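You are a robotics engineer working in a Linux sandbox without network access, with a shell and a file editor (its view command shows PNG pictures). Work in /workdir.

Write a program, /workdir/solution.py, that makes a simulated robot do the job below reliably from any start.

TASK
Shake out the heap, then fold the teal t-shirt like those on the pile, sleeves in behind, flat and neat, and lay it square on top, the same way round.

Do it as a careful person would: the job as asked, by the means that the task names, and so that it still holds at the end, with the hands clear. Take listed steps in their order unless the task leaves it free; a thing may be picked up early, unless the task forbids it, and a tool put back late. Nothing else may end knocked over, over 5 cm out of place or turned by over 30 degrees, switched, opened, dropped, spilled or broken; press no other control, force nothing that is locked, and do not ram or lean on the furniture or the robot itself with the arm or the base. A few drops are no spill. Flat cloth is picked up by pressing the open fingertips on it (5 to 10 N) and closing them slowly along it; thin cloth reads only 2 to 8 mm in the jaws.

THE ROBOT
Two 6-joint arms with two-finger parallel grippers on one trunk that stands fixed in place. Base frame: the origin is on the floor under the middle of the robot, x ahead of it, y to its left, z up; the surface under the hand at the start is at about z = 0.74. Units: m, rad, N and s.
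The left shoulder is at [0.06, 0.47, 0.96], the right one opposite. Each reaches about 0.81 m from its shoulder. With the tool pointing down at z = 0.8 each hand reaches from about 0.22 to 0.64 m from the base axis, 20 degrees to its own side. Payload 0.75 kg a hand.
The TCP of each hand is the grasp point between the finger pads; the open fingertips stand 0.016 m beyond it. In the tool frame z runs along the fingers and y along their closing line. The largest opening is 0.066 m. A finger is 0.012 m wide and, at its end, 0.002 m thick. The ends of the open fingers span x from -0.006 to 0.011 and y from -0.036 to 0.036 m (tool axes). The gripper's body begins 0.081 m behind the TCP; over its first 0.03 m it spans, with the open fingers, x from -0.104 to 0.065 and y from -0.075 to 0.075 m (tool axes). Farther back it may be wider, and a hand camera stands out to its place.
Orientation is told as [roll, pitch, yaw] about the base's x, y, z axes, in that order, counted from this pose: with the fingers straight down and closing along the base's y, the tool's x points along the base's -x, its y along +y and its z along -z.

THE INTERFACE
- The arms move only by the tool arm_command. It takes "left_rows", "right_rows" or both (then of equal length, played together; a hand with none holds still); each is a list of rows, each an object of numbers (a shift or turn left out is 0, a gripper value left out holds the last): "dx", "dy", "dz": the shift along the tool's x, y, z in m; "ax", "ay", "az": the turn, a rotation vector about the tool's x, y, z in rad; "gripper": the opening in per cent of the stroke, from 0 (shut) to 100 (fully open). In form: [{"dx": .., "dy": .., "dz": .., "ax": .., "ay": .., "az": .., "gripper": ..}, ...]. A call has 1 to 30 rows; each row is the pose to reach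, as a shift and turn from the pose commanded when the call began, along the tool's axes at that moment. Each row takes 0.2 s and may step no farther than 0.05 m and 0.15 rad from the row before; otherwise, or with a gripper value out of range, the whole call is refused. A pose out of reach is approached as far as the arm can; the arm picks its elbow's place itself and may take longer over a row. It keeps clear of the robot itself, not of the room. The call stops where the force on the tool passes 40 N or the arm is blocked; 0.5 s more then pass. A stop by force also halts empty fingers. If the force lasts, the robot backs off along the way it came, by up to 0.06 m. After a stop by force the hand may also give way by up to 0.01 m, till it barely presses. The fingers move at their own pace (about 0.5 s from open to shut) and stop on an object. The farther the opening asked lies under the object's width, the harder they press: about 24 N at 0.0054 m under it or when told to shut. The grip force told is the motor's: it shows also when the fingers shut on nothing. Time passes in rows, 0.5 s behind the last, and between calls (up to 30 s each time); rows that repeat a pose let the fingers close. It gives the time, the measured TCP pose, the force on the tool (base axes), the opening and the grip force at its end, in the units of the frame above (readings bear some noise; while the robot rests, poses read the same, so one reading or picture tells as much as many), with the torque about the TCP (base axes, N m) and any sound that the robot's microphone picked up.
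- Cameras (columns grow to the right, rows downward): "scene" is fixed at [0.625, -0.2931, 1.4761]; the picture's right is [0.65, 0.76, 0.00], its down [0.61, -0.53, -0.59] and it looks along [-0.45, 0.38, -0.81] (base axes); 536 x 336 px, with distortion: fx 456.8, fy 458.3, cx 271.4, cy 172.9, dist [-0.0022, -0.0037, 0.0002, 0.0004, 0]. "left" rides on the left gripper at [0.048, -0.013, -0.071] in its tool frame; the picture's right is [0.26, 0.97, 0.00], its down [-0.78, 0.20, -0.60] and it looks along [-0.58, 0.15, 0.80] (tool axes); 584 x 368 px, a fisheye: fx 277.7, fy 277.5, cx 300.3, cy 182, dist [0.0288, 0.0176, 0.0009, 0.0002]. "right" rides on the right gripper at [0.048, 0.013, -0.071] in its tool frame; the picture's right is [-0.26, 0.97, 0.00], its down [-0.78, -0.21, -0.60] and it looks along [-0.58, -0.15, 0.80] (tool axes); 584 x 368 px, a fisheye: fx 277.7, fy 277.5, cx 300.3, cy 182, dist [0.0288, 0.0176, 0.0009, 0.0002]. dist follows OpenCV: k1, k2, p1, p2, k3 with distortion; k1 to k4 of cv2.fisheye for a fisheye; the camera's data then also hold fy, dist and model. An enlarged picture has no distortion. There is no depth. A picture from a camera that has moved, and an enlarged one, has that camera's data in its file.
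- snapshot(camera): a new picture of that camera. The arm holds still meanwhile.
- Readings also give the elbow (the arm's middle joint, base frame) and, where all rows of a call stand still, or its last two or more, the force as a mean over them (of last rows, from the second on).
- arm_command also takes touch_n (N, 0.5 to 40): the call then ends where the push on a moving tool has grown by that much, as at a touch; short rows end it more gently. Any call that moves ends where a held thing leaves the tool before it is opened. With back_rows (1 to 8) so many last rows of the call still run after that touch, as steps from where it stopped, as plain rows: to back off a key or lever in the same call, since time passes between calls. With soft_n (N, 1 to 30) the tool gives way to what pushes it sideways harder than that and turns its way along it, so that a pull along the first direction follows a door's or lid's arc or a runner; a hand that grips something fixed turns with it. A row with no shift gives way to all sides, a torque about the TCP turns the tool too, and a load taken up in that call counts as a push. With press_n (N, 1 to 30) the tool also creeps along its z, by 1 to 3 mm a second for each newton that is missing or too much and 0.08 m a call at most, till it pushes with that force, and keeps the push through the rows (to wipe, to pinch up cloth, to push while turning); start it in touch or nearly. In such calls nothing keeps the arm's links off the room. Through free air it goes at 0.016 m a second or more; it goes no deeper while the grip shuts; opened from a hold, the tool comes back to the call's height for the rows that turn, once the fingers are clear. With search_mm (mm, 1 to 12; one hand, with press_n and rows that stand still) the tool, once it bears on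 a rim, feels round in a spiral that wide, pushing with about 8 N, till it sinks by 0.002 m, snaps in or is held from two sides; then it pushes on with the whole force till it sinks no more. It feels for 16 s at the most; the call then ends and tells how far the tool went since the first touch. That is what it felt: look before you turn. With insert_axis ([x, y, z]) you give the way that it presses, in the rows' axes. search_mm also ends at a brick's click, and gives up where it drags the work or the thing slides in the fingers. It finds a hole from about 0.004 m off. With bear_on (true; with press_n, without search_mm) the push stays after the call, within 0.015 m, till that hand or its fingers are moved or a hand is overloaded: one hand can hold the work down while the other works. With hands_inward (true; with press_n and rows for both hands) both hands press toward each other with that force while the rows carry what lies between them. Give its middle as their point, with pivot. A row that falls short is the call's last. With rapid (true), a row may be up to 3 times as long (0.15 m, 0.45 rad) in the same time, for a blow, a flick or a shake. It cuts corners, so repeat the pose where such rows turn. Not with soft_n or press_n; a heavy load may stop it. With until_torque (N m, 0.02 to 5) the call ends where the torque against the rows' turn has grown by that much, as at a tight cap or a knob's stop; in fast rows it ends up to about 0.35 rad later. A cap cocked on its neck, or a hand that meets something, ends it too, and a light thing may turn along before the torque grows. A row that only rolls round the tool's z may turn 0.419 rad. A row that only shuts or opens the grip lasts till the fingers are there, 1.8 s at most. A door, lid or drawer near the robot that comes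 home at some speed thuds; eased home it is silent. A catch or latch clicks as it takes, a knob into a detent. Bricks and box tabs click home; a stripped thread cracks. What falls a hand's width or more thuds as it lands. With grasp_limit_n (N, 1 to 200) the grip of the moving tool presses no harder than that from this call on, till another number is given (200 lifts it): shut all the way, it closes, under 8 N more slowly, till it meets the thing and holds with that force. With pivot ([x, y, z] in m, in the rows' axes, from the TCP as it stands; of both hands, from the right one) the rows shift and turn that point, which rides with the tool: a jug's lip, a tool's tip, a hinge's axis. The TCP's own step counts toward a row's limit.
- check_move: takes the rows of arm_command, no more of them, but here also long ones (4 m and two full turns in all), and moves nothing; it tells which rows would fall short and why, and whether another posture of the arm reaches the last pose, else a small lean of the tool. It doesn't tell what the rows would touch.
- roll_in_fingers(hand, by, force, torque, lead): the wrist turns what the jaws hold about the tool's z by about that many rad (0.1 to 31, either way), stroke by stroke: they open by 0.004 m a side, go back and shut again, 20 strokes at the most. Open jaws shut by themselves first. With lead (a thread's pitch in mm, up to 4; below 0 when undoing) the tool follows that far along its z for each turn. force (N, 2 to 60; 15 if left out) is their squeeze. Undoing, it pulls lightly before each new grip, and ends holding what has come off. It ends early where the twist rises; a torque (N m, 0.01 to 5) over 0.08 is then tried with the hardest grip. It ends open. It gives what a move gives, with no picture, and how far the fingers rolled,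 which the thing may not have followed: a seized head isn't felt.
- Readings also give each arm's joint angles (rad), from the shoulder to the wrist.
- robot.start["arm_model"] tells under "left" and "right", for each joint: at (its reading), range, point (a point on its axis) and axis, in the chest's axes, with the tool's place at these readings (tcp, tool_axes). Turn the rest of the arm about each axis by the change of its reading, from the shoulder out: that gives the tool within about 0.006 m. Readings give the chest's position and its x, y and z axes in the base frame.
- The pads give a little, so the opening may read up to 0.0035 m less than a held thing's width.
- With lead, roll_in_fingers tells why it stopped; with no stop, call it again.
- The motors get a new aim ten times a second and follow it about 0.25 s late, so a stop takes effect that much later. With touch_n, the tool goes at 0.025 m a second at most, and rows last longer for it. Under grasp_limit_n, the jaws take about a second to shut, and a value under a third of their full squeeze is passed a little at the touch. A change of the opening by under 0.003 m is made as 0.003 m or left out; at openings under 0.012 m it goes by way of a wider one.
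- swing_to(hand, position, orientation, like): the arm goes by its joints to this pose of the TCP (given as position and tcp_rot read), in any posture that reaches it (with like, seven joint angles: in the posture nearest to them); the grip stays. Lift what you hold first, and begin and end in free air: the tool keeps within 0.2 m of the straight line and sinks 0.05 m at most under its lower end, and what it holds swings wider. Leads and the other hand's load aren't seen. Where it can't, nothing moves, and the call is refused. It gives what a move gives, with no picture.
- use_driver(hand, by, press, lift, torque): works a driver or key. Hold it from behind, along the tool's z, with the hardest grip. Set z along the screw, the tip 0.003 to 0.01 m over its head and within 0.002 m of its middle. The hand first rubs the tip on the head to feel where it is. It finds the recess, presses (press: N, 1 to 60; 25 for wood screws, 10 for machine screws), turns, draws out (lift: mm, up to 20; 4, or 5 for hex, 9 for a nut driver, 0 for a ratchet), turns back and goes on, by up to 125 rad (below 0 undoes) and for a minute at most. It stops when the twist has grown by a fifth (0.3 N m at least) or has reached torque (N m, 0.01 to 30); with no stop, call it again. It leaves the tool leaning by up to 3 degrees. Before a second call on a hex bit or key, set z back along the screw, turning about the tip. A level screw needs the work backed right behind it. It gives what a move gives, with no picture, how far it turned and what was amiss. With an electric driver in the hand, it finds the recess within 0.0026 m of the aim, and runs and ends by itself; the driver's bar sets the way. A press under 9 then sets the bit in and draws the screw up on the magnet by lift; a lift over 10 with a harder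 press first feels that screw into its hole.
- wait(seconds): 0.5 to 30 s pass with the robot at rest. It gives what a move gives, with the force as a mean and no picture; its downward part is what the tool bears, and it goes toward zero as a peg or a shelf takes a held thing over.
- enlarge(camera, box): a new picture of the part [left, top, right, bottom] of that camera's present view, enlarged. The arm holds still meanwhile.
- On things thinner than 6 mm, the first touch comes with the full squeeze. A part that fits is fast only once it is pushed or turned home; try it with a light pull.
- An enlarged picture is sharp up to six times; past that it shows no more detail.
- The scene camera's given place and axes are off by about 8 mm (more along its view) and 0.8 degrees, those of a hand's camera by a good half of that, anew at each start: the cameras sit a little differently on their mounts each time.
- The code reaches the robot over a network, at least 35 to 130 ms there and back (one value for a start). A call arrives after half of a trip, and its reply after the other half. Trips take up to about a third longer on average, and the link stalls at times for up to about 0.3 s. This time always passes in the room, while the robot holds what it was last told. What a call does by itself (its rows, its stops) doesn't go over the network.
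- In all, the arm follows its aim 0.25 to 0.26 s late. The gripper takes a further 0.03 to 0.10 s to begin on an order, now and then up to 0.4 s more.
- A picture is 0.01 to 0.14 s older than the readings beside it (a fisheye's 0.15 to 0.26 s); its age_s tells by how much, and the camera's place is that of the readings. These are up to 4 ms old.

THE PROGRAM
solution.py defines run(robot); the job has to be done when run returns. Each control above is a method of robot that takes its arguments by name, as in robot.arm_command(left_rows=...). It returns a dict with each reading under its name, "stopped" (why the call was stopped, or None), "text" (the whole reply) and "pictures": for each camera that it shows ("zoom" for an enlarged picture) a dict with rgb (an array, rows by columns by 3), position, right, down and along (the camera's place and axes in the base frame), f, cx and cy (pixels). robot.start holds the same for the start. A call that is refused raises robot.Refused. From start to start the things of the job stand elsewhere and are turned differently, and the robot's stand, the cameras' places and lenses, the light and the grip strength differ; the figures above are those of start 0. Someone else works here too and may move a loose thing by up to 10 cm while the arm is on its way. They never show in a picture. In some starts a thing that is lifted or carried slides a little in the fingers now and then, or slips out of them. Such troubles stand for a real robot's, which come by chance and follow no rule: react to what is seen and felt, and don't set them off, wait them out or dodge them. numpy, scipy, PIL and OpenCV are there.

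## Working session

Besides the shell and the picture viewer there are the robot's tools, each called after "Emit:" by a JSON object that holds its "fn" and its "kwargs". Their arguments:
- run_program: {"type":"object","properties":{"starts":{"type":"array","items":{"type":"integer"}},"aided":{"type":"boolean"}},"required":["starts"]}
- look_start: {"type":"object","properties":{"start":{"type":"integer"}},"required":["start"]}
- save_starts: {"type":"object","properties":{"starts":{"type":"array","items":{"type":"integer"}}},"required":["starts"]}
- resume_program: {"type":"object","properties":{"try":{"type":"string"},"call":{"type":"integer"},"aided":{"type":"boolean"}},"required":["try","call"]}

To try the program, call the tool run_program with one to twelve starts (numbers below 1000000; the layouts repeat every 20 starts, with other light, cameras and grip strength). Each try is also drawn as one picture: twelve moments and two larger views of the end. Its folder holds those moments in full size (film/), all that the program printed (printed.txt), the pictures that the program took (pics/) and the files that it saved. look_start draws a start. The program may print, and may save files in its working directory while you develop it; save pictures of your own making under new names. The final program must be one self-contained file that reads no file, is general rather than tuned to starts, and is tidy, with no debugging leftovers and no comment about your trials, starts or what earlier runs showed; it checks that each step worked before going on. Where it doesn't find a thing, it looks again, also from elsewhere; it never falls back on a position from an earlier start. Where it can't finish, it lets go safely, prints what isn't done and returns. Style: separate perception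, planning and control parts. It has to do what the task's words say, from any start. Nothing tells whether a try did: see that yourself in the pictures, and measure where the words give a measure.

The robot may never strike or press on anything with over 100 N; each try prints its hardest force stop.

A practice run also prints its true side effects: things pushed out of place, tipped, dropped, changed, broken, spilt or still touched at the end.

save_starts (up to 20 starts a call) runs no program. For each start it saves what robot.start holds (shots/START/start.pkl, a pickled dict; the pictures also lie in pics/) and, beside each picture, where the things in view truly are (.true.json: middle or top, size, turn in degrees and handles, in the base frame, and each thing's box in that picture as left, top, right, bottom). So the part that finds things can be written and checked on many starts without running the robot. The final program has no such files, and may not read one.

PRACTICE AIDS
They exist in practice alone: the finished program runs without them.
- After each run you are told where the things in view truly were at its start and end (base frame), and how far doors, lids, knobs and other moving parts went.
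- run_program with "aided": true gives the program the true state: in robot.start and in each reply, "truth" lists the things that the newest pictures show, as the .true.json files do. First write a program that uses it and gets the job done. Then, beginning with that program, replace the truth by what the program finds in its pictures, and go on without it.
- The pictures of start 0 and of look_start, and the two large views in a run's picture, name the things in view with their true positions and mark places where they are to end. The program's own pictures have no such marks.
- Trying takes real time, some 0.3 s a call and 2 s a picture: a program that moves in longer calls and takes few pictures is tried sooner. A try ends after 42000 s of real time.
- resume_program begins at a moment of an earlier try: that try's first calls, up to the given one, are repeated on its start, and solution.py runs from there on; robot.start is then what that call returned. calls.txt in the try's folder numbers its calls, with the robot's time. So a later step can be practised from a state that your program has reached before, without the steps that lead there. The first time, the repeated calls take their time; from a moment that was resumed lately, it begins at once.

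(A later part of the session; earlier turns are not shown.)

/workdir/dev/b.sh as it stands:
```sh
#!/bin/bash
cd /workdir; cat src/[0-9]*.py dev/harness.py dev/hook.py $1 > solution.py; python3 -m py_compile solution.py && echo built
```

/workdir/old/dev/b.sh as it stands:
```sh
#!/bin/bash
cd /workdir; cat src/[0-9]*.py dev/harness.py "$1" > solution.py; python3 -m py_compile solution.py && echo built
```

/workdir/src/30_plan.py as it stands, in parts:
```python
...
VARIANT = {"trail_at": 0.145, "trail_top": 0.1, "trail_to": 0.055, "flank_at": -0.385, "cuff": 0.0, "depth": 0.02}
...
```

```bash
cd /workdir && cat src/45_hands.py && cat src/40_control.py
```

```text
class Eyes:
    """Takes the pictures and keeps track of the pile."""

    POSTURES = np.array([
        [0.70, 0.32, 0.86, 0.10, 1.87, 0.66], [0.23, -0.34, 1.33, 0.37, 1.85, 1.88],
        [0.72, 0.50, 1.16, -0.44, 1.21, 2.50], [0.48, 0.62, 1.00, 0.69, 1.43, -0.11],
        [0.95, 0.30, 1.50, -0.46, 0.90, -0.78], [0.57, 0.27, 1.32, 0.00, 1.30, -2.31],
        [0.34, -0.09, 1.80, -0.38, 0.92, -2.00], [0.10, 0.00, 1.40, 0.00, 1.60, -0.60]])
    OVERLOOK = {"left": np.array([0.475, -0.158, 0.866, 0.736, 1.536, 2.192]),
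                "right": np.array([0.672, -0.209, 0.859, 0.451, 1.609, 2.305])}

    def __init__(self, body):
        self.body, self.clear, self.pile = body, {}, None

    def calibrate(self):
        """Finds how the arms and their cameras truly stand, from views of the table."""
        body, views = self.body, []
        body.travel({hand: parked(hand) for hand in HANDS})
        for hand in HANDS:
            own = []
            for joints in [self.OVERLOOK[hand], *self.POSTURES]:
                body.travel({hand: LINKAGE[hand].forward(joints)}, rest=3)
                own.append(body.picture(hand))
            body.travel({hand: parked(hand)})
            self.clear[hand] = clear_of_fingers(own)
            for view in own:
                view.clear = self.clear[hand]
            views += own
        errors, agreeing = calibrate(views)
        for hand, arm in body.arms.items():
            arm.offsets, arm.mount = errors[hand]
            arm.goal = arm.pose()
        return agreeing

    def overlook(self, swing=0.0):
        """Both hands rise for a view of the whole table; the pile is found anew if it lies free."""
        self.body.travel({hand: LINKAGE[hand].forward(self.OVERLOOK[hand] + [swing, 0, 0, 0, 0, 0]) for hand in HANDS},
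                         {hand: STROKE for hand in HANDS}, rest=2)
        views = [self.body.picture(hand) for hand in HANDS]
        for view in views:
            view.clear = self.clear[view.hand]
        self.pile = find_pile(views, self.pile) or self.pile
        return views

    def close_up(self, views, outline, height, pile=None):
        """Enlarged views of what lies within the outline, and the cloth that they show."""
        low, high = outline.min(0) - 0.025, outline.max(0) + 0.025
        corners = np.array([above((x, y), height) for x in (low[0], high[0]) for y in (low[1], high[1])])
        enlarged = [self.body.picture(view.hand, view.box_around(corners)) for view in views]
        for close, wide in zip(enlarged, views):
            close.share_clear(wide)
        return enlarged, find_cloth(enlarged, Grid((low[0], high[0]), (low[1], high[1]), 0.001), height, pile)

    def look(self, height=0.004):
        """Close views of the shirt and the cloth in them; looks from elsewhere if it doesn't show."""
        for swing in (0.0, 0.25, -0.25):
            views = self.overlook(swing)
            rough = self.pile and find_cloth(views, TABLE, height, self.pile)
            if rough:
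                views, cloth = self.close_up(views, rough.outline, height, self.pile)
                if cloth:
                    return views, cloth
        raise Trouble("the shirt or the pile is not to be seen")


class Hands:
    """Handles cloth."""

    SQUEEZE, PRESS = 25, 8.0  # N
    OPENING = 0.033  # before a pinch
    EMPTY, THIN, LAYERS = 0.0007, 0.0052, 0.004  # jaw widths: on nothing, at most on one tip, at least on a folded side

    def __init__(self, body):
        self.body = body

    def empty(self, hands):
        return [hand for hand in hands if self.body.arms[hand].width < self.EMPTY]

    def check_held(self, hands):
        if self.empty(hands):
            raise Trouble("the cloth is not in the fingers")

    def touch_down(self, grips, thickness):
        """Lowers the fingertips at their (point, axes) till each bears on the cloth with some newtons."""
        gives = {hand: LINKAGE[hand].give(point) for hand, (point, _) in grips.items()}
        heights = {hand: thickness - 5 * give for hand, give in gives.items()}
        for _ in range(4):
            self.body.move({hand: [(above(grips[hand][0], height), grips[hand][1])] for hand, height in heights.items()}, 0.15)
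            missing = {hand: self.PRESS - self.body.arms[hand].force[2] for hand in heights}
            heights = {hand: height - min(0.001 + missing[hand] * gives[hand], 0.009)
                       for hand, height in heights.items() if missing[hand] > 3.5}
            if not heights:
                return

    def pinch(self, grips, middle, thickness=0.003):
        """Presses the open fingertips on the cloth and shuts them slowly; a hand that misses tries nearer the middle."""
        for _ in range(3):
            self.body.travel({hand: (above(point, 0.06), axes) for hand, (point, axes) in grips.items()},
                             {hand: self.OPENING for hand in grips})
            self.touch_down(grips, thickness)
            self.body.grip(grips, 0.0, grasp_limit_n=self.SQUEEZE)
            grips = {hand: (grips[hand][0] + 0.007 * unit(middle - grips[hand][0]), grips[hand][1])
                     for hand in self.empty(grips)}
            if not grips:
                return
        raise Trouble("the cloth could not be pinched")

    def open_on_table(self, hands):
        """Undoes a pinch: the fingertips open along the table and smooth out the pleat."""
        poses = {hand: self.body.arms[hand].goal for hand in hands}
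        self.body.play_gripping({hand: [(tip - 0.0011 * UP * (row % 2), axes) for row in range(1, 5)]
                                 for hand, (tip, axes) in poses.items()}, np.linspace(0.01, self.OPENING + 0.003, 4))
        self.body.move({hand: [(above(tip, 0.08), axes)] for hand, (tip, axes) in poses.items()})

    def set_down(self, grips):
        self.touch_down(grips, 0.002)
        self.open_on_table(grips)

    def shake(self, hands, stroke, times):
        poses = {}
        for hand in hands:
            tip, axes = self.body.arms[hand].goal
            poses[hand] = [(tip - UP * drop, LINKAGE[hand].lean_to_reach(tip - UP * drop, axes))
                           for drop in [stroke, stroke, 0, 0] * times]
        self.body.play(poses, rapid=True)

    def stretch(self, most):
        """Draws the hands apart till the cloth between them is taut; gives their distance."""
        arms = self.body.arms
        apart = unit((arms["left"].goal[0] - arms["right"].goal[0]) * [1, 1, 0])
        self.body.play({hand: [(arm.goal[0] + 0.008 * OUTER[hand] * apart, arm.goal[1])] * 2
                        for hand, arm in arms.items()})
        self.body.send({hand: [row_between(arm.command, (arm.command[0] + OUTER[hand] * apart * way, arm.command[1]))
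                               for way in np.linspace(0, most / 2, 5)[1:]] for hand, arm in arms.items()}, touch_n=4)
        for arm in arms.values():
            arm.guess_command()
        self.check_held(HANDS)
        return float(np.linalg.norm(arms["left"].tip() - arms["right"].tip()))

    def take_tip(self, points, middle):
        """The right hand pinches the first of the points where the cloth is thin, else the last."""
        for point in points:
            self.pinch({"right": (point, pinch_pose("right", point, outward("right", point))[1])}, middle, 0.005)
            if self.body.arms["right"].width < self.THIN or point is points[-1]:
                return
            self.open_on_table(["right"])

    def hang_out(self):
        """The right hand lifts what it holds, shakes it and draws it out long; gives where it lets go."""
        def pose(x, y, height):
            return above((x, y), height), tool_axes(outward("right", (x, y)))

        start, end = self.body.arms["right"].goal[0][:2], np.array([0.42, -0.505])
        self.body.move({"right": [pose(*(start + [0.42, -0.1]) / 2, 0.3), pose(0.42, -0.1, 0.66)]}, 0.4)
        self.shake(["right"], 0.1, 2)
        self.check_held(["right"])
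        self.body.move({"right": [pose(0.42, 0.0, 0.56), pose(0.42, -0.28, 0.23), pose(0.42, -0.5, 0.025)]}, 0.3)
        self.set_down({"right": (end, pose(*end, 0)[1])})
        return end

    def take(self, lay, middle):
        self.pinch({hand: (point, lay.grips[hand][1]) for hand, point in lay.points.items()}, middle)

    def lay_out(self, lay):
        """Both hands lift what they hold, stretch and shake it and lay it out."""
        def follow(waypoints, speed, rest=0):
            self.body.move({hand: [poses[hand] for poses in waypoints] for hand in HANDS}, speed, rest=rest)

        lay.span = min(lay.span, 0.42 if lay.hold == "ends" else 0.23)
        follow(lay.lift(), 0.35, rest=1)
        lay.span = self.stretch(0.14 if lay.hold == "ends" else 0.08) - 0.005
        self.shake(HANDS, 0.07, 1 if lay.hold == "hem" else 2)
        follow(lay.descent(), 0.3)
        self.check_held(HANDS)
        self.set_down(lay.landing())

    def lead(self, strokes, middle):
        self.pinch({stroke.hand: (stroke.start, stroke.axes[0]) for stroke in strokes}, middle)
        self.body.move({stroke.hand: stroke.over() for stroke in strokes}, 0.15, rest=1)
        self.check_held([stroke.hand for stroke in strokes])

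    def pull(self, strokes, middle):
        self.lead(strokes, middle)
        self.set_down({stroke.hand: (stroke.end, stroke.axes[1]) for stroke in strokes})

    def roll(self, stroke, middle):
        hand = stroke.hand
        self.lead([stroke], middle)
        self.body.move({hand: stroke.off()}, 0.08, {hand: 0.025})
        self.body.travel({hand: (above((0.4, 0.3 * OUTER[hand]), 0.21), tool_axes(0.0))})

    def halve(self, halving, middle):
        self.body.travel({hand: path[0] for hand, path in halving.approach().items()})
        self.pinch(halving.grips(), middle, 0.011)
        self.body.move(halving.up(), 0.15, rest=1)
        self.body.move(halving.over(), 0.15, rest=1)
        self.check_held(HANDS)
        self.body.move(halving.off(), 0.08, {hand: 0.025 for hand in HANDS})
        self.body.travel({hand: path[0] for hand, path in halving.away().items()})

    def clamp(self, carry):
        """Slides the lower fingers under the folded shirt's sides and shuts the upper ones on all its layers."""
        def work_jaws(widths):
            self.body.play_gripping({hand: [carry.jaws(hand, carry.depth, -0.001, max(width, 0.012)) for width in widths]
                                     for hand in HANDS}, widths)

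        wide = carry.OPENING
        self.body.travel({hand: carry.jaws(hand, -0.02, 0.07, wide) for hand in HANDS}, {hand: wide for hand in HANDS})
        self.body.move({hand: [carry.jaws(hand, inside, -0.002, wide) for inside in (-0.02, carry.depth)] for hand in HANDS}, 0.1)
        work_jaws([0.048, 0.036, 0.024, 0.012, 0.0])
        if min(arm.width for arm in self.body.arms.values()) < self.LAYERS:
            work_jaws([0.012, 0.024, 0.036, 0.048, wide])
            carry.depth += 0.008
            self.body.move({hand: [carry.jaws(hand, carry.depth, -0.002, wide)] for hand in HANDS}, 0.1)
            work_jaws([0.048, 0.036, 0.024, 0.012, 0.0])
        self.check_held(HANDS)

    def carry(self, carry):
        self.body.move(carry.together(), 0.12, rest=1)
        self.check_held(HANDS)
        if carry.share < 0.99:
            self.body.move({"right": carry.withdrawal("right", carry.share)}, 0.08, {"right": 0.04})
            self.body.move({"left": carry.alone()}, 0.12, rest=1)
        hands = ["left"] if carry.share < 0.99 else HANDS
        self.body.move({hand: carry.withdrawal(hand, 1.0) for hand in hands}, 0.08, {hand: 0.04 for hand in hands})

    def let_go(self):
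        """Lowers whatever is held to the table, opens the fingers and lifts them clear."""
        arms = self.body.arms
        for arm in arms.values():
            arm.guess_command()
        holding = [hand for hand, arm in arms.items() if self.EMPTY < arm.width < 0.02 and arm.tip()[2] > TABLE_Z + 0.12]
        if holding:
            middle = np.mean([arms[hand].tip() for hand in holding], 0)
            shift = above((0.45, -0.12), 0.1) - middle
            with contextlib.suppress(Trouble):
                if len(holding) == 1:
                    self.body.travel({hand: parked(hand) for hand in HANDS if hand not in holding})
                self.body.move({hand: [(arms[hand].tip() + shift, None)] for hand in holding})
        with contextlib.suppress(Trouble):
            self.body.grip(HANDS, 0.04)
            self.body.bend_elbows()
            self.body.move({hand: [(arm.tip() + 0.08 * UP, None)] for hand, arm in arms.items()})


# ======================================================================================
# Control
# ======================================================================================

FRICTION_LAG = np.array([0.0034, 0.0107, 0.0075, 0.002, 0.001, 0.006])
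STROKE = 0.066


class Arm:
    """What is known of one arm: its calibration, its readings and its last command."""

    def __init__(self, hand):
        self.hand = hand
        self.linkage = LINKAGE[hand]
        self.offsets = np.zeros(6)  # true joint angles less the readings
        self.mount = np.zeros(6)  # turn and shift of the camera on its mount
        self.lag = np.zeros(6)  # how far the joints trail their aim
        self.joints = self.width = self.force = None
        self.command = None  # the commanded pose, in the terms of the readings
        self.sure = False  # whether the command is known rather than guessed
        self.goal = None  # the true pose that the command stands for

    def read(self, reply):
        self.joints = np.array(reply[self.hand + "_joint angles"])[Linkage.JOINTS]
        self.width = reply[self.hand + "_width"]
        self.force = np.array(reply[self.hand + "_wrist_force"])

    def pose(self):
        return self.linkage.forward(self.joints + self.offsets)

    def tip(self):
        return self.pose()[0]

    def guess_command(self):
        self.command = self.linkage.forward(self.joints - self.linkage.sag(self.joints) + self.lag)
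        self.goal = self.pose()

    def commands_for(self, poses):
        """Commands that take the true fingertips through the poses, allowing for sag and friction."""
        previous, commands = self.linkage.inverse(*self.goal), []
        for pose in poses:
            q = self.linkage.inverse(*pose)
            self.lag = np.clip(self.lag + q - previous, -FRICTION_LAG, FRICTION_LAG)
            previous = q
            commands.append(self.linkage.forward(q - self.offsets - self.linkage.sag(q) + self.lag))
        return commands


def step_between(a, b):
    """Shift of the TCP and turn from the pose a to the pose b, along the axes of a."""
    shift = b[0] - a[0] - TIP * (b[1][:, 2] - a[1][:, 2])
    return a[1].T @ shift, rot_vector(a[1].T @ b[1])


def row_between(a, b):
    return dict(zip(("dx", "dy", "dz", "ax", "ay", "az"), map(float, np.concatenate(step_between(a, b)))))


def pose_between(a, b, share):
    return a[0] + share * (b[0] - a[0]), a[1] @ rot_about(share * step_between(a, b)[1])


def sample_paths(arms, paths, speed, turn_rate):
    """Poses, one a row, that lead the fingertips of the hands through their waypoints in step.

    A waypoint is (fingertip position, tool axes); axes of None keep those before.
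    """
    fine = {}
    for hand, waypoints in paths.items():
        tip, axes = arms[hand].goal
        fine[hand] = [(tip, axes)]
        for next_tip, next_axes in waypoints:
            next_axes = axes if next_axes is None else next_axes
            turn = rot_vector(axes.T @ next_axes)
            for share in np.linspace(0, 1, 13 if len(waypoints) < 6 else 5)[1:]:
                point = tip + share * (next_tip - tip)
                fine[hand].append((point, LINKAGE[hand].lean_to_reach(point, axes @ rot_about(turn * share))))
            tip, axes = np.asarray(next_tip, float), next_axes
    cost = np.max([[max(np.linalg.norm(b[0] - a[0]) / speed,
                        np.linalg.norm(rot_vector(a[1].T @ b[1])) / turn_rate)
                    for a, b in zip(poses, poses[1:])] for poses in fine.values()], axis=0)
    clock = np.append(0, np.cumsum(cost + 1e-9))
    count = max(1, int(np.ceil(clock[-1] / 0.2)))
    places = np.interp(np.arange(1, count + 1) / count * clock[-1], clock, np.arange(len(clock)))
    spans = np.minimum(places.astype(int), len(clock) - 2)
    return {hand: [pose_between(poses[i], poses[i + 1], place - i) for i, place in zip(spans, places)]
            for hand, poses in fine.items()}


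class Body:
    """Moves the hands in true base coordinates."""

    def __init__(self, robot):
        self.robot = robot
        self.arms = {hand: Arm(hand) for hand in HANDS}
        self.read(robot.start)
        for arm in self.arms.values():
            arm.guess_command()

    def read(self, reply):
        for arm in self.arms.values():
            arm.read(reply)

    def send(self, rows, **options):
        """Plays rows; tells whether they ran to their end."""
        try:
            reply = self.robot.arm_command(**{hand + "_rows": r for hand, r in rows.items()}, **options)
        except self.robot.Refused as refusal:
            raise Trouble("a move was refused") from refusal
        self.read(reply)
        whole = not reply["stopped"] and "as far as the arm can" not in reply["text"]
        exact = whole and "press_n" not in options
        for hand in rows:
            arm = self.arms[hand]
            if not (exact and arm.sure):
                arm.guess_command()
            arm.sure = exact and (arm.sure or arm.tip()[2] > TABLE_Z + 0.015)
        return whole

    def play(self, poses, opening=None, rapid=False):
        """Takes the hands through the poses, one a row; a step too long for a row is split."""
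        waiting = {hand: self.arms[hand].commands_for(path) for hand, path in poses.items()}
        longest = np.array([0.049, 0.147]) * (3 if rapid else 1)
        while any(waiting.values()):
            rows = {hand: [] for hand in poses}
            origins = {hand: self.arms[hand].command for hand in poses}
            for _ in range(30):
                if not any(waiting.values()):
                    break
                parts = int(np.ceil(1e-6 + max(
                    np.max(np.linalg.norm(step_between(self.arms[hand].command, queue[0]), axis=1) / longest)
                    for hand, queue in waiting.items())))
                for hand, queue in waiting.items():
                    arm = self.arms[hand]
                    arm.command = queue.pop(0) if parts == 1 else pose_between(arm.command, queue[0], 1 / parts)
                    rows[hand].append(row_between(origins[hand], arm.command))
            for hand in poses:
                self.arms[hand].goal = poses[hand][-1]
                if opening and hand in opening:
                    rows[hand][0]["gripper"] = 100 * opening[hand] / STROKE
            if not self.send(rows, **({"rapid": True} if rapid else {})):
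                raise Trouble("an arm was stopped on its way")

    def move(self, paths, speed=0.2, opening=None, rest=0):
        """Leads the fingertips through waypoints, both hands in step, and rests for some rows."""
        rapid = speed > 0.22
        poses = sample_paths(self.arms, paths, speed, 1.9 if rapid else 0.64)
        self.play({hand: path + [path[-1]] * rest for hand, path in poses.items()}, opening, rapid)

    def travel(self, goals, opening=None, rest=0):
        """Brisk move of empty hands, each by its joints to one pose, never lower than its ends."""
        paths = {}
        for hand, (tip, axes) in goals.items():
            linkage, start = LINKAGE[hand], self.arms[hand].goal
            ends = linkage.inverse(*start), linkage.inverse(tip, linkage.lean_to_reach(tip, axes))
            paths[hand] = [linkage.forward(q) for q in np.linspace(*ends, 9)[1:]]
            for point, _ in paths[hand]:
                point[2] = max(point[2], min(tip[2], start[0][2]))
        self.move(paths, 0.5, opening, rest)

    def grip(self, hands, width, **options):
        self.send({hand: [{"gripper": 100 * width / STROKE}] for hand in hands}, **options)

    def play_gripping(self, poses, widths):
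        """Takes the hands through a few close poses, one a row, each with its own opening."""
        rows = {}
        for hand, path in poses.items():
            arm = self.arms[hand]
            commands = arm.commands_for(path)
            rows[hand] = [dict(row_between(arm.command, command), gripper=100 * width / STROKE)
                          for command, width in zip(commands, widths)]
            arm.command, arm.goal = commands[-1], path[-1]
        self.send(rows)

    def bend_elbows(self):
        """Swings back an arm whose elbow has passed through the straight."""
        for hand, arm in self.arms.items():
            if arm.joints[2] < 0.35:
                tip, axes = parked(hand)
                with contextlib.suppress(self.robot.Refused):
                    self.read(self.robot.swing_to(
                        hand=hand, position=(tip + TIP * UP).tolist(), orientation=[0.0, 0.0, 0.0],
                        like=np.insert(arm.linkage.inverse(tip, axes), 2, 0.0).tolist()))
                arm.sure = False
                arm.guess_command()

    def picture(self, hand, box=None):
        arm = self.arms[hand]
        if box:
            view = View(hand, arm.joints, self.robot.enlarge(camera=hand, box=box)["pictures"]["zoom"])
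        else:
            view = View(hand, arm.joints, self.robot.snapshot(camera=hand)["pictures"][hand])
        view.place(arm.offsets, arm.mount)
        return view
```

```bash
cd /workdir && cat src/20_shirt.py; cat dev/harness.py; cat dev/v35.py; cat dev/sheet.py dev/ld.py
```

```text
# ======================================================================================
# Perception: the pile and the shirt
# ======================================================================================

TABLE = Grid((0.15, 0.95), (-0.68, 0.56), 0.002)
SIDES = (1, -1)  # left and right of a heading


class Frame:
    """A place on the table with a heading. Its coordinates run ahead and to the left."""

    def __init__(self, origin, angle):
        self.origin, self.angle = np.array(origin, float), float(wrap(angle))
        self.axes = np.array([direction(angle), normal(direction(angle))])

    def world(self, local):
        return self.origin + np.asarray(local, float) @ self.axes

    def local(self, world):
        return (np.asarray(world, float) - self.origin) @ self.axes.T


class Block(Frame):
    """A folded shirt or a pile of them, heading the way of its collar."""

    def __init__(self, origin, angle, length, width, height=0.0):
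        super().__init__(origin, angle)
        self.length, self.width, self.height = length, width, height

    def corners(self, margin=0.0):
        half = np.array([self.length, self.width]) / 2 + margin
        return self.world(half * [[1, 1], [1, -1], [-1, -1], [-1, 1]])

    def clearance(self, points):
        """How far the points lie outside the edges; negative inside."""
        beyond = np.abs(self.local(points)) - np.array([self.length, self.width]) / 2
        return np.linalg.norm(np.maximum(beyond, 0), axis=-1) + np.minimum(beyond.max(-1), 0)


def resample(polyline, step):
    run = np.append(0, np.cumsum(np.linalg.norm(np.diff(polyline, axis=0), axis=1)))
    return np.stack([np.interp(np.arange(0, run[-1], step), run, column) for column in polyline.T], 1)


def teal_cells(views, grid, height):
    """The cells that are teal in every view that sees them, on a level above the table."""
    teal, seen = np.ones(grid.shape, bool), np.zeros(grid.shape, bool)
    for view in views:
        colours, detail = view.plan(grid, height)
        teal &= is_teal(cv2.GaussianBlur(colours, (0, 0), 1)) | (detail <= 0)
        seen |= detail > 0
    return teal & seen


def regions(grid, cells, smallest=0.008):
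    """The connected regions of some size, with their holes filled, the largest first."""
    solid = grid.morph(ndimage.binary_fill_holes(grid.morph(cells, cv2.MORPH_CLOSE, 0.002)), cv2.MORPH_OPEN, 0.005)
    labels, count = ndimage.label(solid)
    found = [labels == label for label in range(1, count + 1)]
    return sorted((region for region in found if grid.area(region) > smallest), key=lambda r: -r.sum())


class Cloth:
    """A region of teal cloth with its outline, which runs anticlockwise, and its print."""

    STEP = 0.002

    def __init__(self, grid, region, teal):
        self.grid, self.region = grid, region
        self.area, self.centre = grid.area(region), grid.xy[region].mean(0)
        rough = ndimage.gaussian_filter1d(grid.outline(region), 0.002 / grid.step, axis=0, mode="wrap")
        if cv2.contourArea(rough.astype(np.float32), oriented=True) < 0:
            rough = rough[::-1]
        self.outline = resample(np.vstack([rough, rough[:1]]), self.STEP)
        self.depth = grid.step * (ndimage.distance_transform_edt(region) - ndimage.distance_transform_edt(~region))
        self.printed = grid.xy[grid.morph(~teal & (self.depth > 0.006), cv2.MORPH_OPEN, 0.003)]
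        self.print_area = len(self.printed) * grid.step ** 2

    def extreme(self, way):
        return self.outline[np.argmax(self.outline @ way)]

    def farthest_from(self, point):
        return self.outline[np.argmax(np.linalg.norm(self.outline - point, axis=1))]

    def edge_grip(self, point, inside=0.013, onward=0.0):
        """A place to pinch just inside the outline, so far on from where it passes nearest to the point."""
        index = np.argmin(np.linalg.norm(self.outline - point, axis=1)) + round(onward / self.STEP)
        return self.inset(self.outline[index % len(self.outline)], inside)

    def fit(self, pattern, start):
        """The frame near the start in which the pattern follows the outline best."""
        values = least_squares(lambda v: self.gaps(Frame(v[:2], v[2]), pattern), [*start.origin, start.angle],
                               loss="cauchy", f_scale=0.008, x_scale=[1, 1, 5], max_nfev=25).x
        return Frame(values[:2], values[2])

    def gaps(self, frame, points):
        return self.grid.sample(self.depth, frame.world(points))

    def tips(self):
        """The corners that stand out of the outline, the sharpest first."""
        disc = self.grid.disc(0.035).astype(np.float32)
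        cover = cv2.filter2D(self.region.astype(np.float32), -1, disc / disc.sum(), borderType=cv2.BORDER_CONSTANT)
        share = self.grid.sample(cover, self.outline)
        found = np.flatnonzero((share == ndimage.minimum_filter1d(share, 41, mode="wrap")) & (share < 0.44))
        return self.outline[found[np.argsort(share[found])]]

    def covers(self, polygon):
        """The share of the polygon that lies under the cloth."""
        within = self.grid.area(self.region & self.grid.fill(polygon))
        return within / cv2.contourArea(polygon.astype(np.float32))

    def inset(self, point, distance):
        """The point moved from the outline into the cloth around it."""
        cells = self.grid.xy[self.region]
        near = cells[np.linalg.norm(cells - point, axis=1) < 0.04]
        return point + distance * unit(near.mean(0) - point)

    def as_block(self, collar_way):
        """The rectangle that the outline follows, heading as near to collar_way as it can."""
        centre, _, degrees = cv2.minAreaRect(self.outline.astype(np.float32) * 1000)
        angle = heading(collar_way) + wrap(np.radians(degrees) - heading(collar_way), np.pi / 2)
        start = [*np.array(centre) / 1000, angle, *np.ptp(Frame((0, 0), angle).local(self.outline), axis=0)]
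        fit = least_squares(lambda v: Block(v[:2], *v[2:]).clearance(self.outline), start,
                            loss="cauchy", f_scale=0.005).x
        peaks = Frame(fit[:2], fit[2]).local(self.outline)[:, 0].max() - fit[3] / 2
        return Block(fit[:2] + direction(fit[2]) * peaks / 2, fit[2], fit[3] + peaks, fit[4])

    def edges(self, frame, start, end):
        """How far to the left of the frame's axis its two edges lie between two places along it."""
        ahead, left = frame.local(self.grid.xy[self.region]).T
        slices = [left[np.abs(ahead - place) < 0.003] for place in np.linspace(start, end, 5)]
        slices = [part for part in slices if len(part)] or [np.zeros(1)]
        return {side: side * float(np.median([np.max(side * part) for part in slices])) for side in SIDES}


def height_of(views, point):
    """The height above the table at which two views agree on the markings about the point."""
    grid = Grid(point[0] + np.array([-0.05, 0.05]), point[1] + np.array([-0.05, 0.05]), 0.002)
    heights = np.arange(0.0, 0.13, 0.002)
    return float(heights[np.argmax([
        cv2.matchTemplate(*(view.plan(grid, height)[0] for view in views[:2]), cv2.TM_CCOEFF_NORMED)[0, 0]
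        for height in heights])])


def find_pile(views, known=None):
    """The pile of folded shirts where it lies free, else None; with known, the one like it."""
    teal = teal_cells(views, TABLE, known.height if known else 0.03)
    found = []
    for region in regions(TABLE, teal, 0.02):
        cloth = Cloth(TABLE, region, teal)
        if cloth.print_area < 0.0008:
            continue
        pile = cloth.as_block(cloth.centre - cloth.printed.mean(0))
        misfit = np.percentile(np.abs(pile.clearance(cloth.outline)), 70)
        if known is None and misfit < 0.01:
            pile.height = height_of(views, cloth.printed.mean(0))
            found.append((misfit, pile))
        elif misfit < 0.01 and max(abs(pile.length - known.length), abs(pile.width - known.width)) < 0.015:
            pile.height = known.height
            found.append((np.linalg.norm(pile.origin - known.origin), pile))
    score, pile = min(found, key=lambda item: item[0], default=(np.inf, None))
    return pile if score < 0.15 else None


def find_cloth(views, grid, height, pile=None):
    """The largest region of teal cloth, beside the pile if that is given, or None."""
    teal = teal_cells(views, grid, height)
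    found = regions(grid, teal & ~grid.fill(pile.corners(0.015)) if pile else teal)
    return Cloth(grid, found[0], teal) if found else None


# The flat shirt, from the middle between the collar's peaks: ahead is where the collar points.
NECKLINE = np.array([[-0.008, 0.0], [-0.007, 0.025], [-0.003, 0.044], [0.0, 0.052], [-0.016, 0.064]])
SHOULDER = np.array([[-0.016, 0.064], [-0.046, 0.132]])
ARMHOLE = np.array([[-0.052, 0.132], [-0.085, 0.128], [-0.122, 0.131], [-0.157, 0.142]])
BACK_COLLAR = np.array([[-0.022, 0.0], [-0.021, 0.025], [-0.017, 0.045]])
FRONT_COLLAR = np.array([[-0.062, 0.0], [-0.058, 0.022], [-0.047, 0.042], [-0.03, 0.055]])
SIDE = np.array([[-0.22, 0.158], [-0.42, 0.155]])
HEM = np.array([[-0.43, 0.0], [-0.43, 0.135]])
CUFF = np.array([[-0.113, 0.234], [-0.191, 0.181]])
SLEEVE = np.vstack([[-0.075, 0.175], CUFF, [-0.175, 0.165]])
CHEST = np.array([-0.16, 0.0])


def on_side(part, side):
    return np.asarray(part) * [1, side]


def both_sides(part, step):
    return np.vstack([resample(on_side(part, side), step) for side in SIDES])


class Stitching:
    """How much each spot of the cloth looks like a seam, for each way that it may run."""

    WAYS = 12

    def __init__(self, views, cloth):
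        self.grid = cloth.grid
        inner = (cloth.depth > 0.003).astype(np.float32)
        rows, columns = self.grid.step * np.mgrid[-22:23, -22:23]
        strength = np.zeros((self.WAYS, *self.grid.shape), np.float32)
        for view in views:
            colours, detail = view.plan(self.grid, 0.005)
            valid = inner * cv2.erode((is_teal(colours) & (detail > 0)).astype(np.uint8), np.ones((5, 5), np.uint8))
            if valid.sum() < 1000:
                continue
            shade = np.log(colours[..., 1:].sum(-1, dtype=np.float32) + 8)
            mean = cv2.GaussianBlur(shade * valid, (0, 0), 2.5) / (cv2.GaussianBlur(valid, (0, 0), 2.5) + 1e-3)
            relief = np.clip(shade - mean, -0.05, 0.05) * valid
            waves = []
            for way in map(direction, np.arange(self.WAYS) * np.pi / self.WAYS):
                along, across = rows * way[0] + columns * way[1], columns * way[0] - rows * way[1]
                kernel = np.exp(-(along / 0.011) ** 2 - (across / 0.006) ** 2 + 2j * np.pi * across / 0.0055)
                waves.append(np.hypot(*(cv2.filter2D(relief, -1, part) for part in (kernel.real, kernel.imag))))
            strength = np.maximum(strength, waves / np.median(np.array(waves)[:, valid > 0]))
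        self.seam = np.array([cv2.dilate(np.clip((s - 3) / 3, 0, 1), self.grid.disc(0.005)) for s in strength])

    def along(self, curves):
        """The share of each curve (its points along the last axis but one) that follows a seam."""
        steps = np.gradient(curves, axis=-2)
        ways = np.round(np.arctan2(steps[..., 1], steps[..., 0]) * self.WAYS / np.pi).astype(int) % self.WAYS
        cells = np.clip(np.round(self.grid.cells(curves)).astype(int), 0, np.array(self.grid.shape) - 1)
        return self.seam[ways, cells[..., 0], cells[..., 1]].mean(-1)


def fit_pattern(pattern, pieces):
    """Lays the pattern on each piece: a function that carries other points along, turns, misfits."""
    model, data = pattern @ [1, 1j], pieces @ [1, 1j]
    middle, middles = model.mean(), data.mean(1, keepdims=True)
    turns = np.exp(1j * np.angle((data - middles) @ np.conj(model - middle)))[:, None]

    def carry(points):
        moved = middles + turns * (points @ [1, 1j] - middle)
        return np.stack([moved.real, moved.imag], -1)

    return carry, np.angle(turns[:, 0]), np.sqrt(np.mean(np.sum((carry(pattern) - pieces) ** 2, -1), 1))


class Yoke(Frame):
    """The stretch of the outline that looks most like the collar between both shoulders."""

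    def __init__(self, cloth, stitching):
        outline, count = cloth.outline, len(cloth.outline)
        half = resample(np.vstack([NECKLINE, SHOULDER[1:]]), cloth.STEP)

        def fit(indices):
            pattern = half[np.abs(indices)] * np.stack([np.ones(len(indices)), np.sign(indices)], 1)
            return fit_pattern(pattern, outline[(np.arange(count)[:, None] + indices) % count])

        carry, angles, misfit = fit(np.arange(-40, 41))
        back, front = (np.mean([stitching.along(carry(resample(on_side(collar, side), 0.004))) for side in SIDES], 0)
                       for collar in (BACK_COLLAR, FRONT_COLLAR))
        terms = {"neck": np.clip(1.5 - misfit / 0.004, -1, 1), "collar": np.maximum(back, front)}
        for side in SIDES:
            carry_side, side_angles, side_misfit = fit(side * np.arange(34, len(half)))
            armhole = resample(on_side(ARMHOLE, side), 0.004)
            terms["armhole", side] = np.max([stitching.along(carry_side(armhole + [0, shift] + np.outer(
                armhole[:, 0] - armhole[0, 0], [0, slant]))) for shift in (-0.016, -0.008, 0, 0.008)
                for slant in (-0.3, -0.15, 0, 0.15, 0.3)], 0)
            terms["shoulder", side] = -np.clip((wrap(side_angles - angles) / 0.7) ** 2
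                                               + (side_misfit / 0.008) ** 2, 0, 0.7)
        scores = sum(terms.values())
        best = int(np.argmax(scores))
        super().__init__(carry(np.zeros((1, 2)))[best, 0], angles[best])
        self.score, self.scores, self.terms = float(scores[best]), scores, {k: v[best] for k, v in terms.items()}
        self.front_collar, self.back_collar = front[best], back[best]
        self.shoulders = [cloth.edge_grip(outline[(best + side * 68) % count]) for side in SIDES]


class Flat(Frame):
    """The flat shirt's pattern laid over the cloth, and how well each of its edges is met."""

    PARTS = {"shoulders": np.vstack([NECKLINE, SHOULDER[1:]]), "sides": SIDE, "hem": HEM}

    def __init__(self, cloth, stitching, headings):
        parts = {name: both_sides(part, 0.01) for name, part in self.PARTS.items()}
        pattern = np.vstack(list(parts.values()))

        def seams(frame):
            return np.mean([max(stitching.along(frame.world(resample(on_side(ARMHOLE, side), 0.004) + [0, shift]))
                                for shift in (-0.016, -0.008, 0, 0.008, 0.016)) for side in SIDES])

        fits = [cloth.fit(pattern, Frame(cloth.centre + 0.21 * direction(angle), angle)) for angle in headings]
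        best = max(fits, key=lambda f: np.mean(1 / (1 + (cloth.gaps(f, pattern) / 0.01) ** 2)) + 0.3 * seams(f))
        super().__init__(best.origin, best.angle)
        self.met = {name: float(np.mean(np.abs(cloth.gaps(best, points)) < 0.015)) for name, points in parts.items()}
        self.seams = float(seams(best))
        corners = [cloth.extreme(self.axes.T @ [-1, side]) for side in SIDES]
        self.hem_width = float(np.linalg.norm(corners[0] - corners[1]))
        self.hem = [corner + self.axes.T @ [0.012, -0.015 * side] for corner, side in zip(corners, SIDES)]
        self.shoulders = [cloth.edge_grip(self.world([-0.04, 0.124 * side])) for side in SIDES]


def follow_side(cloth, frame, side):
    """The flat shirt's frame as its unfolded side now shows it."""
    return cloth.fit(np.vstack([resample(on_side(part, side), 0.01) for part in Flat.PARTS.values()]), frame)


def follow_collar(cloth, frame):
    """The flat shirt's frame, turned about the hem to where the peaks of the collar now lie."""
    ahead, left = frame.local(cloth.outline).T
    middle = np.mean([cloth.outline[np.argmax(np.where(np.abs(left - 0.052 * side) < 0.022, ahead, -1))]
                      for side in SIDES], 0)
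    if np.linalg.norm(middle - frame.origin) > 0.025:
        return frame
    return Frame(middle, heading(middle - frame.world(HEM[0])))


class Shirt:
    """What one look tells of the unfolded shirt; laid_to is where its collar was laid to point, if it was."""

    def __init__(self, views, cloth, laid_to=None):
        stitching = Stitching(views, cloth)
        as_laid = laid_to is not None and cloth.area > 0.092
        self.cloth, self.yoke = cloth, Yoke(cloth, stitching)
        self.flat = Flat(cloth, stitching, [laid_to] if as_laid else np.arange(12) * np.pi / 6)
        self.lies_flat = as_laid or (cloth.area > 0.105 and self.flat.met["sides"] > 0.7 and self.flat.seams > 0.3)
        self.shows_hem = self.lies_flat and 0.19 < self.flat.hem_width < 0.33
        self.shows_yoke = cloth.area > 0.055 and self.yoke.score > 1.75
        self.frame = self.flat if self.lies_flat else self.yoke
        on_chest = np.sum(np.linalg.norm(cloth.printed - self.frame.world(CHEST), axis=1) < 0.07)
        self.face_up = on_chest * cloth.grid.step ** 2 > 0.0012 or (
            not self.lies_flat and self.yoke.front_collar > self.yoke.back_collar)

    def hem_is_straight(self):
        return self.shows_hem and self.flat.hem_width > 0.255 and min(self.flat.met["hem"], self.flat.met["sides"]) > 0.85

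    def is_smooth(self, edges=0.85, shoulders=0.7):
        """Whether it lies face down with its collar out, its edges in place and no sleeve on its back."""
        met, yoke = self.flat.met, self.yoke
        flipped = any(self.sleeve_out(side) < 0.03 and yoke.terms["armhole", side] < 0.4 for side in SIDES)
        return (self.shows_hem and not self.face_up and self.flat.hem_width > 0.245 and not flipped
                and self.shows_yoke and np.linalg.norm(yoke.origin - self.flat.origin) < 0.035
                and min(met["sides"], met["hem"]) > edges and met["shoulders"] > shoulders)

    def sleeve_out(self, side):
        """The share of the sleeve's place that it fills."""
        return self.cloth.covers(self.flat.world(on_side(SLEEVE, side)))


class Packet(Block):
    """The folded shirt as it shows from above."""

    def __init__(self, cloth, collar_way):
        block = cloth.as_block(collar_way)
        super().__init__(block.origin, block.angle, block.length, block.width)
        self.cloth = cloth
        self.fill = cloth.area / (self.length * self.width)
        self.sticks_out = float(self.clearance(cloth.outline).max())
        self.print_offset = abs(self.local(cloth.printed.mean(0))[1]) if cloth.print_area > 0.001 else np.inf

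    def overhang(self, pile):
        """How far its edges lie from those of the pile, at the most."""
        return float(np.abs(pile.local(self.corners()) - pile.local(pile.corners())).max())


# ---- development harness ----
import os, pickle, time, json, traceback
np.set_printoptions(precision=3, suppress=True, linewidth=200)
class Rec:
    def __init__(s, robot, n0=0):
        s._r=robot; s.start=robot.start; s.Refused=robot.Refused; s.n=n0; s.f=open('log.txt','w'); s.clock=0; s.t0=time.time(); s.truth=robot.start.get('truth'); s.pf=open('log.pkl','wb'); s.things={}
    def __getattr__(s,name):
        def f(**k):
            t=time.time(); o=getattr(s._r,name)(**k); s.n+=1; s.clock=o.get('clock',s.clock)
            if o.get('truth'):
                s.truth=o['truth']; s.things.update({x['name']+(str(x['centre'][2]>0.76) if x['name'].startswith('folded') else ''):x for x in s.truth if 'shirt' in x['name']})
            hs=[h for h in HANDS if h+'_rows' in k]
            line=f"{s.n} {name} t={s.clock} real={time.time()-t:.0f} "+' '.join(f"{a}={v}" for a,v in k.items() if 'rows' not in a)+(f" STOP={o['stopped']}" if o.get('stopped') else '')
            for h in hs: line+=f" | {h[0]} n={len(k[h+'_rows'])} {o[h+'_position']} F={o[h+'_wrist_force']} w={o[h+'_width']}"
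            extra=[l for l in o['text'].split('\n') if not l.startswith(('clock','left_','right_','chest','left joints','right joints','taken'))]
            s.f.write(line+' '+' ; '.join(extra)+'\n'); s.f.flush()
            pickle.dump((s.n,name,k,{a:v for a,v in o.items() if a not in('pictures','text')}),s.pf); s.pf.flush()
            return o
        return f
    def note(s,*a): s.f.write('  # '+' '.join(str(x) for x in a)+'\n'); s.f.flush()
    def shirt(s):
        return s.things.get('teal t-shirt')
def checkpoint(obj,body):
    r=body.robot; body.robot=None
    pickle.dump({'arms':{h:{k:v for k,v in a.__dict__.items() if k!='linkage'} for h,a in body.arms.items()},'obj':obj,'tip':True},open(f'state_{r.n}.pkl','wb')); body.robot=r; r.note('checkpoint',r.n)
def restore(robot,run,n):
    d=pickle.load(open(f'/workdir/runs/{run}/state_{n}.pkl','rb')); body=Body.__new__(Body); body.robot=Rec(robot,n); body.arms={h:Arm(h) for h in HANDS}
    for h in HANDS: body.arms[h].__dict__.update(d['arms'][h])
    if not d.get('tip'):
        for a in body.arms.values(): a.command,a.goal=[(p+TIP*R[:,2],R) for p,R in (a.command,a.goal)]
    return body,d['obj']
DG=Grid((0.14,0.94),(-0.68,0.52),0.002)
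def mosaic(views,grid=DG,height=0.004):
    acc=0;w=0
    for v in views:
        c,d=v.plan(grid,height); d=(d/300)**4; acc=acc+c*d[...,None]; w=w+d
    return (acc/np.maximum(w,1e-9)[...,None]).astype(np.uint8)
def draw(rgb,grid=DG,pts=(),lines=(),text=''):
    im=np.ascontiguousarray(rgb[...,::-1])
    for x in np.arange(-1,1.2,0.1):
        r,c=np.round(grid.cells([x,x])).astype(int)
        if 0<=r<im.shape[0]: im[r,::8]=255; cv2.putText(im,'%.1f'%x,(0,r),0,0.35,(0,255,255))
        if 0<=c<im.shape[1]: im[::8,c]=255; cv2.putText(im,'%.1f'%x,(c,10),0,0.35,(0,255,255))
    for L,col in lines: cv2.polylines(im,[np.round(grid.cells(np.array(L)[:,:2])[:,::-1]).astype(np.int32)],True,col,1)
    for p,col in pts: cv2.circle(im,tuple(int(v) for v in grid.cells(np.array(p[:2]))[::-1]),4,col,1 if col!=(0,0,255) else 2)
    cv2.putText(im,text,(25,im.shape[0]-8),0,0.5,(255,255,255)); return im
def truth_pts(r):
    t=r.shirt()
    return [] if not t else [(p,c) for p,c in zip(t['own_corners']+[t['neck']],[(0,255,0),(0,255,0),(255,0,255),(255,0,255),(0,255,255)])]
def save_views(r,views,tag,**k):
    pickle.dump(([v.__dict__ for v in views],r.truth),open(f'views_{r.n:03d}_{tag}.pkl','wb'))
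    cv2.imwrite(f'top_{r.n:03d}_{tag}.jpg',draw(mosaic(views),pts=truth_pts(r)+k.get('pts',[]),lines=k.get('lines',()),text=f'{r.n} {tag}'))
def load_views(path):
    D=pickle.load(open(path,'rb')); return mk_views(D[0]),D[1]
def mk_views(L):
    out=[]
    for d in L: v=View.__new__(View); v.__dict__.update(d); out.append(v)
    return out
def load_look(path):
    L,t,x=pickle.load(open(path,'rb')); V=mk_views(L); p=Block.__new__(Block); p.__dict__.update(x['pile']); lo,hi=x['outline'].min(0)-0.025,x['outline'].max(0)+0.025
    c=find_cloth(V,Grid((lo[0],hi[0]),(lo[1],hi[1]),0.001),x['height'],None if x['on_pile'] else p); x['wide']=mk_views(x['wide'])
    return V,c,p,next((a for a in t if a['name']=='teal t-shirt'),None),x
def enhance(rgb,s=12,k=5):
    g=np.log(rgb[...,1].astype(np.float32)+rgb[...,2]+8); m=is_teal(rgb).astype(np.float32)
    mean=cv2.GaussianBlur(g*m,(0,0),s)/(cv2.GaussianBlur(m,(0,0),s)+1e-3)
    e=np.clip(128+255*k*(g-mean)*0.5,0,255).astype(np.uint8)
    return np.where(m[...,None]>0,e[...,None],rgb)
def vary(n):
    VARIANT.update([dict(),dict(trail_at=0.15,trail_top=0.10),dict(trail_top=0.14),dict(flank_first=False)][n%4])
# usage: sheet.py scale cols pattern... : one tile for each look, re-running perception
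exec(open('/workdir/dev/ld.py').read())
def tile(f,sc,box=None,annot=True):
    V,c,p,t,x=load_look(f); cen=(x['outline'].min(0)+x['outline'].max(0))/2; h=box or 0.27
    g=Grid(cen[0]+np.array([-h,h]),cen[1]+np.array([-h,h]),0.001/sc); v=max(V,key=lambda v:v.plan(g,x['height'])[1].sum())
    fine=Grid(cen[0]+np.array([-h,h]),cen[1]+np.array([-h,h]),min(0.001,0.001/sc)); col,d=v.plan(fine,x['height']); col=col*(d>0)[...,None]
    L=np.log(col[...,1:].sum(-1,dtype=np.float32)+8); m=is_teal(col).astype(np.float32); mean=cv2.GaussianBlur(L*m,(0,0),14)/(cv2.GaussianBlur(m,(0,0),14)+1e-3)
    e=np.clip(150+255*1.6*(L-mean),0,255); col=np.where(m[...,None]>0,(e[...,None]*[0.6,1,1]),col).astype(np.uint8); col=cv2.resize(col,g.shape[::-1],interpolation=cv2.INTER_AREA)
    pts=[] if not t else [(q,k) for q,k in zip(t['own_corners']+[t['neck']],[(0,255,0),(0,255,0),(255,0,255),(255,0,255),(0,255,255)])]; txt=f.split('start')[1].split('/')[0]+':'+f[-7:-4]; lines=[]
    if annot and x['height']<0.005 and c:
        s=Shirt(V,c); txt+=f" y{s.yoke.score:.1f} {'F'*int(s.lies_flat)}{'H'*int(s.shows_hem)}{'U'*int(s.face_up)}{'S'*int(s.is_smooth())} a{c.area:.3f}"
        if s.shows_yoke: pts+=[(q,(0,0,255)) for q in s.yoke.shoulders]
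        if s.shows_hem: pts+=[(q,(0,0,255)) for q in s.flat.hem]
    return draw(col,g,pts,lines,txt)
def sheet(I,cols,name='/workdir/m.png'):
    h=max(i.shape[0] for i in I); w=max(i.shape[1] for i in I); R=-(-len(I)//cols); out=np.zeros((R*h,cols*w,3),np.uint8)
    for k,i in enumerate(I): out[k//cols*h:k//cols*h+i.shape[0],k%cols*w:k%cols*w+i.shape[1]]=i
    cv2.imwrite(name,out); print(len(I),out.shape)
if __name__=='__main__':
    sc=float(sys.argv[1]); cols=int(sys.argv[2]); box=float(os.environ.get('BOX',0.27))
    sheet([tile(f,sc,box) for p in sys.argv[3:] for f in sorted(glob.glob(p))],cols,os.environ.get('OUT','/workdir/m.png'))
import sys,glob
src=''.join(open(f).read() for f in sorted(glob.glob('/workdir/src/[0-9]*.py')))+open('/workdir/dev/harness.py').read()
exec(compile(src,'all','exec'))
```

```bash
cd /workdir && cat > dev/v36.py <<'EOF'
def vary(n):
    VARIANT.update(flank_at=(-0.385,-0.345)[n%2], cuff=(0.0,0.035)[n//2%2], depth=(0.02,0.028)[n%3==0], trail_top=(0.1,0.1,0.125)[n%3])
EOF
dev/b.sh dev/v36.py && rm -rf old/v036 && cp -r src old/v036 && df -h /workdir | tail -1 && du -sh runs
```

```text
built
/dev/vda        252G  3.9G   78G   5% /
2.4G	runs
```

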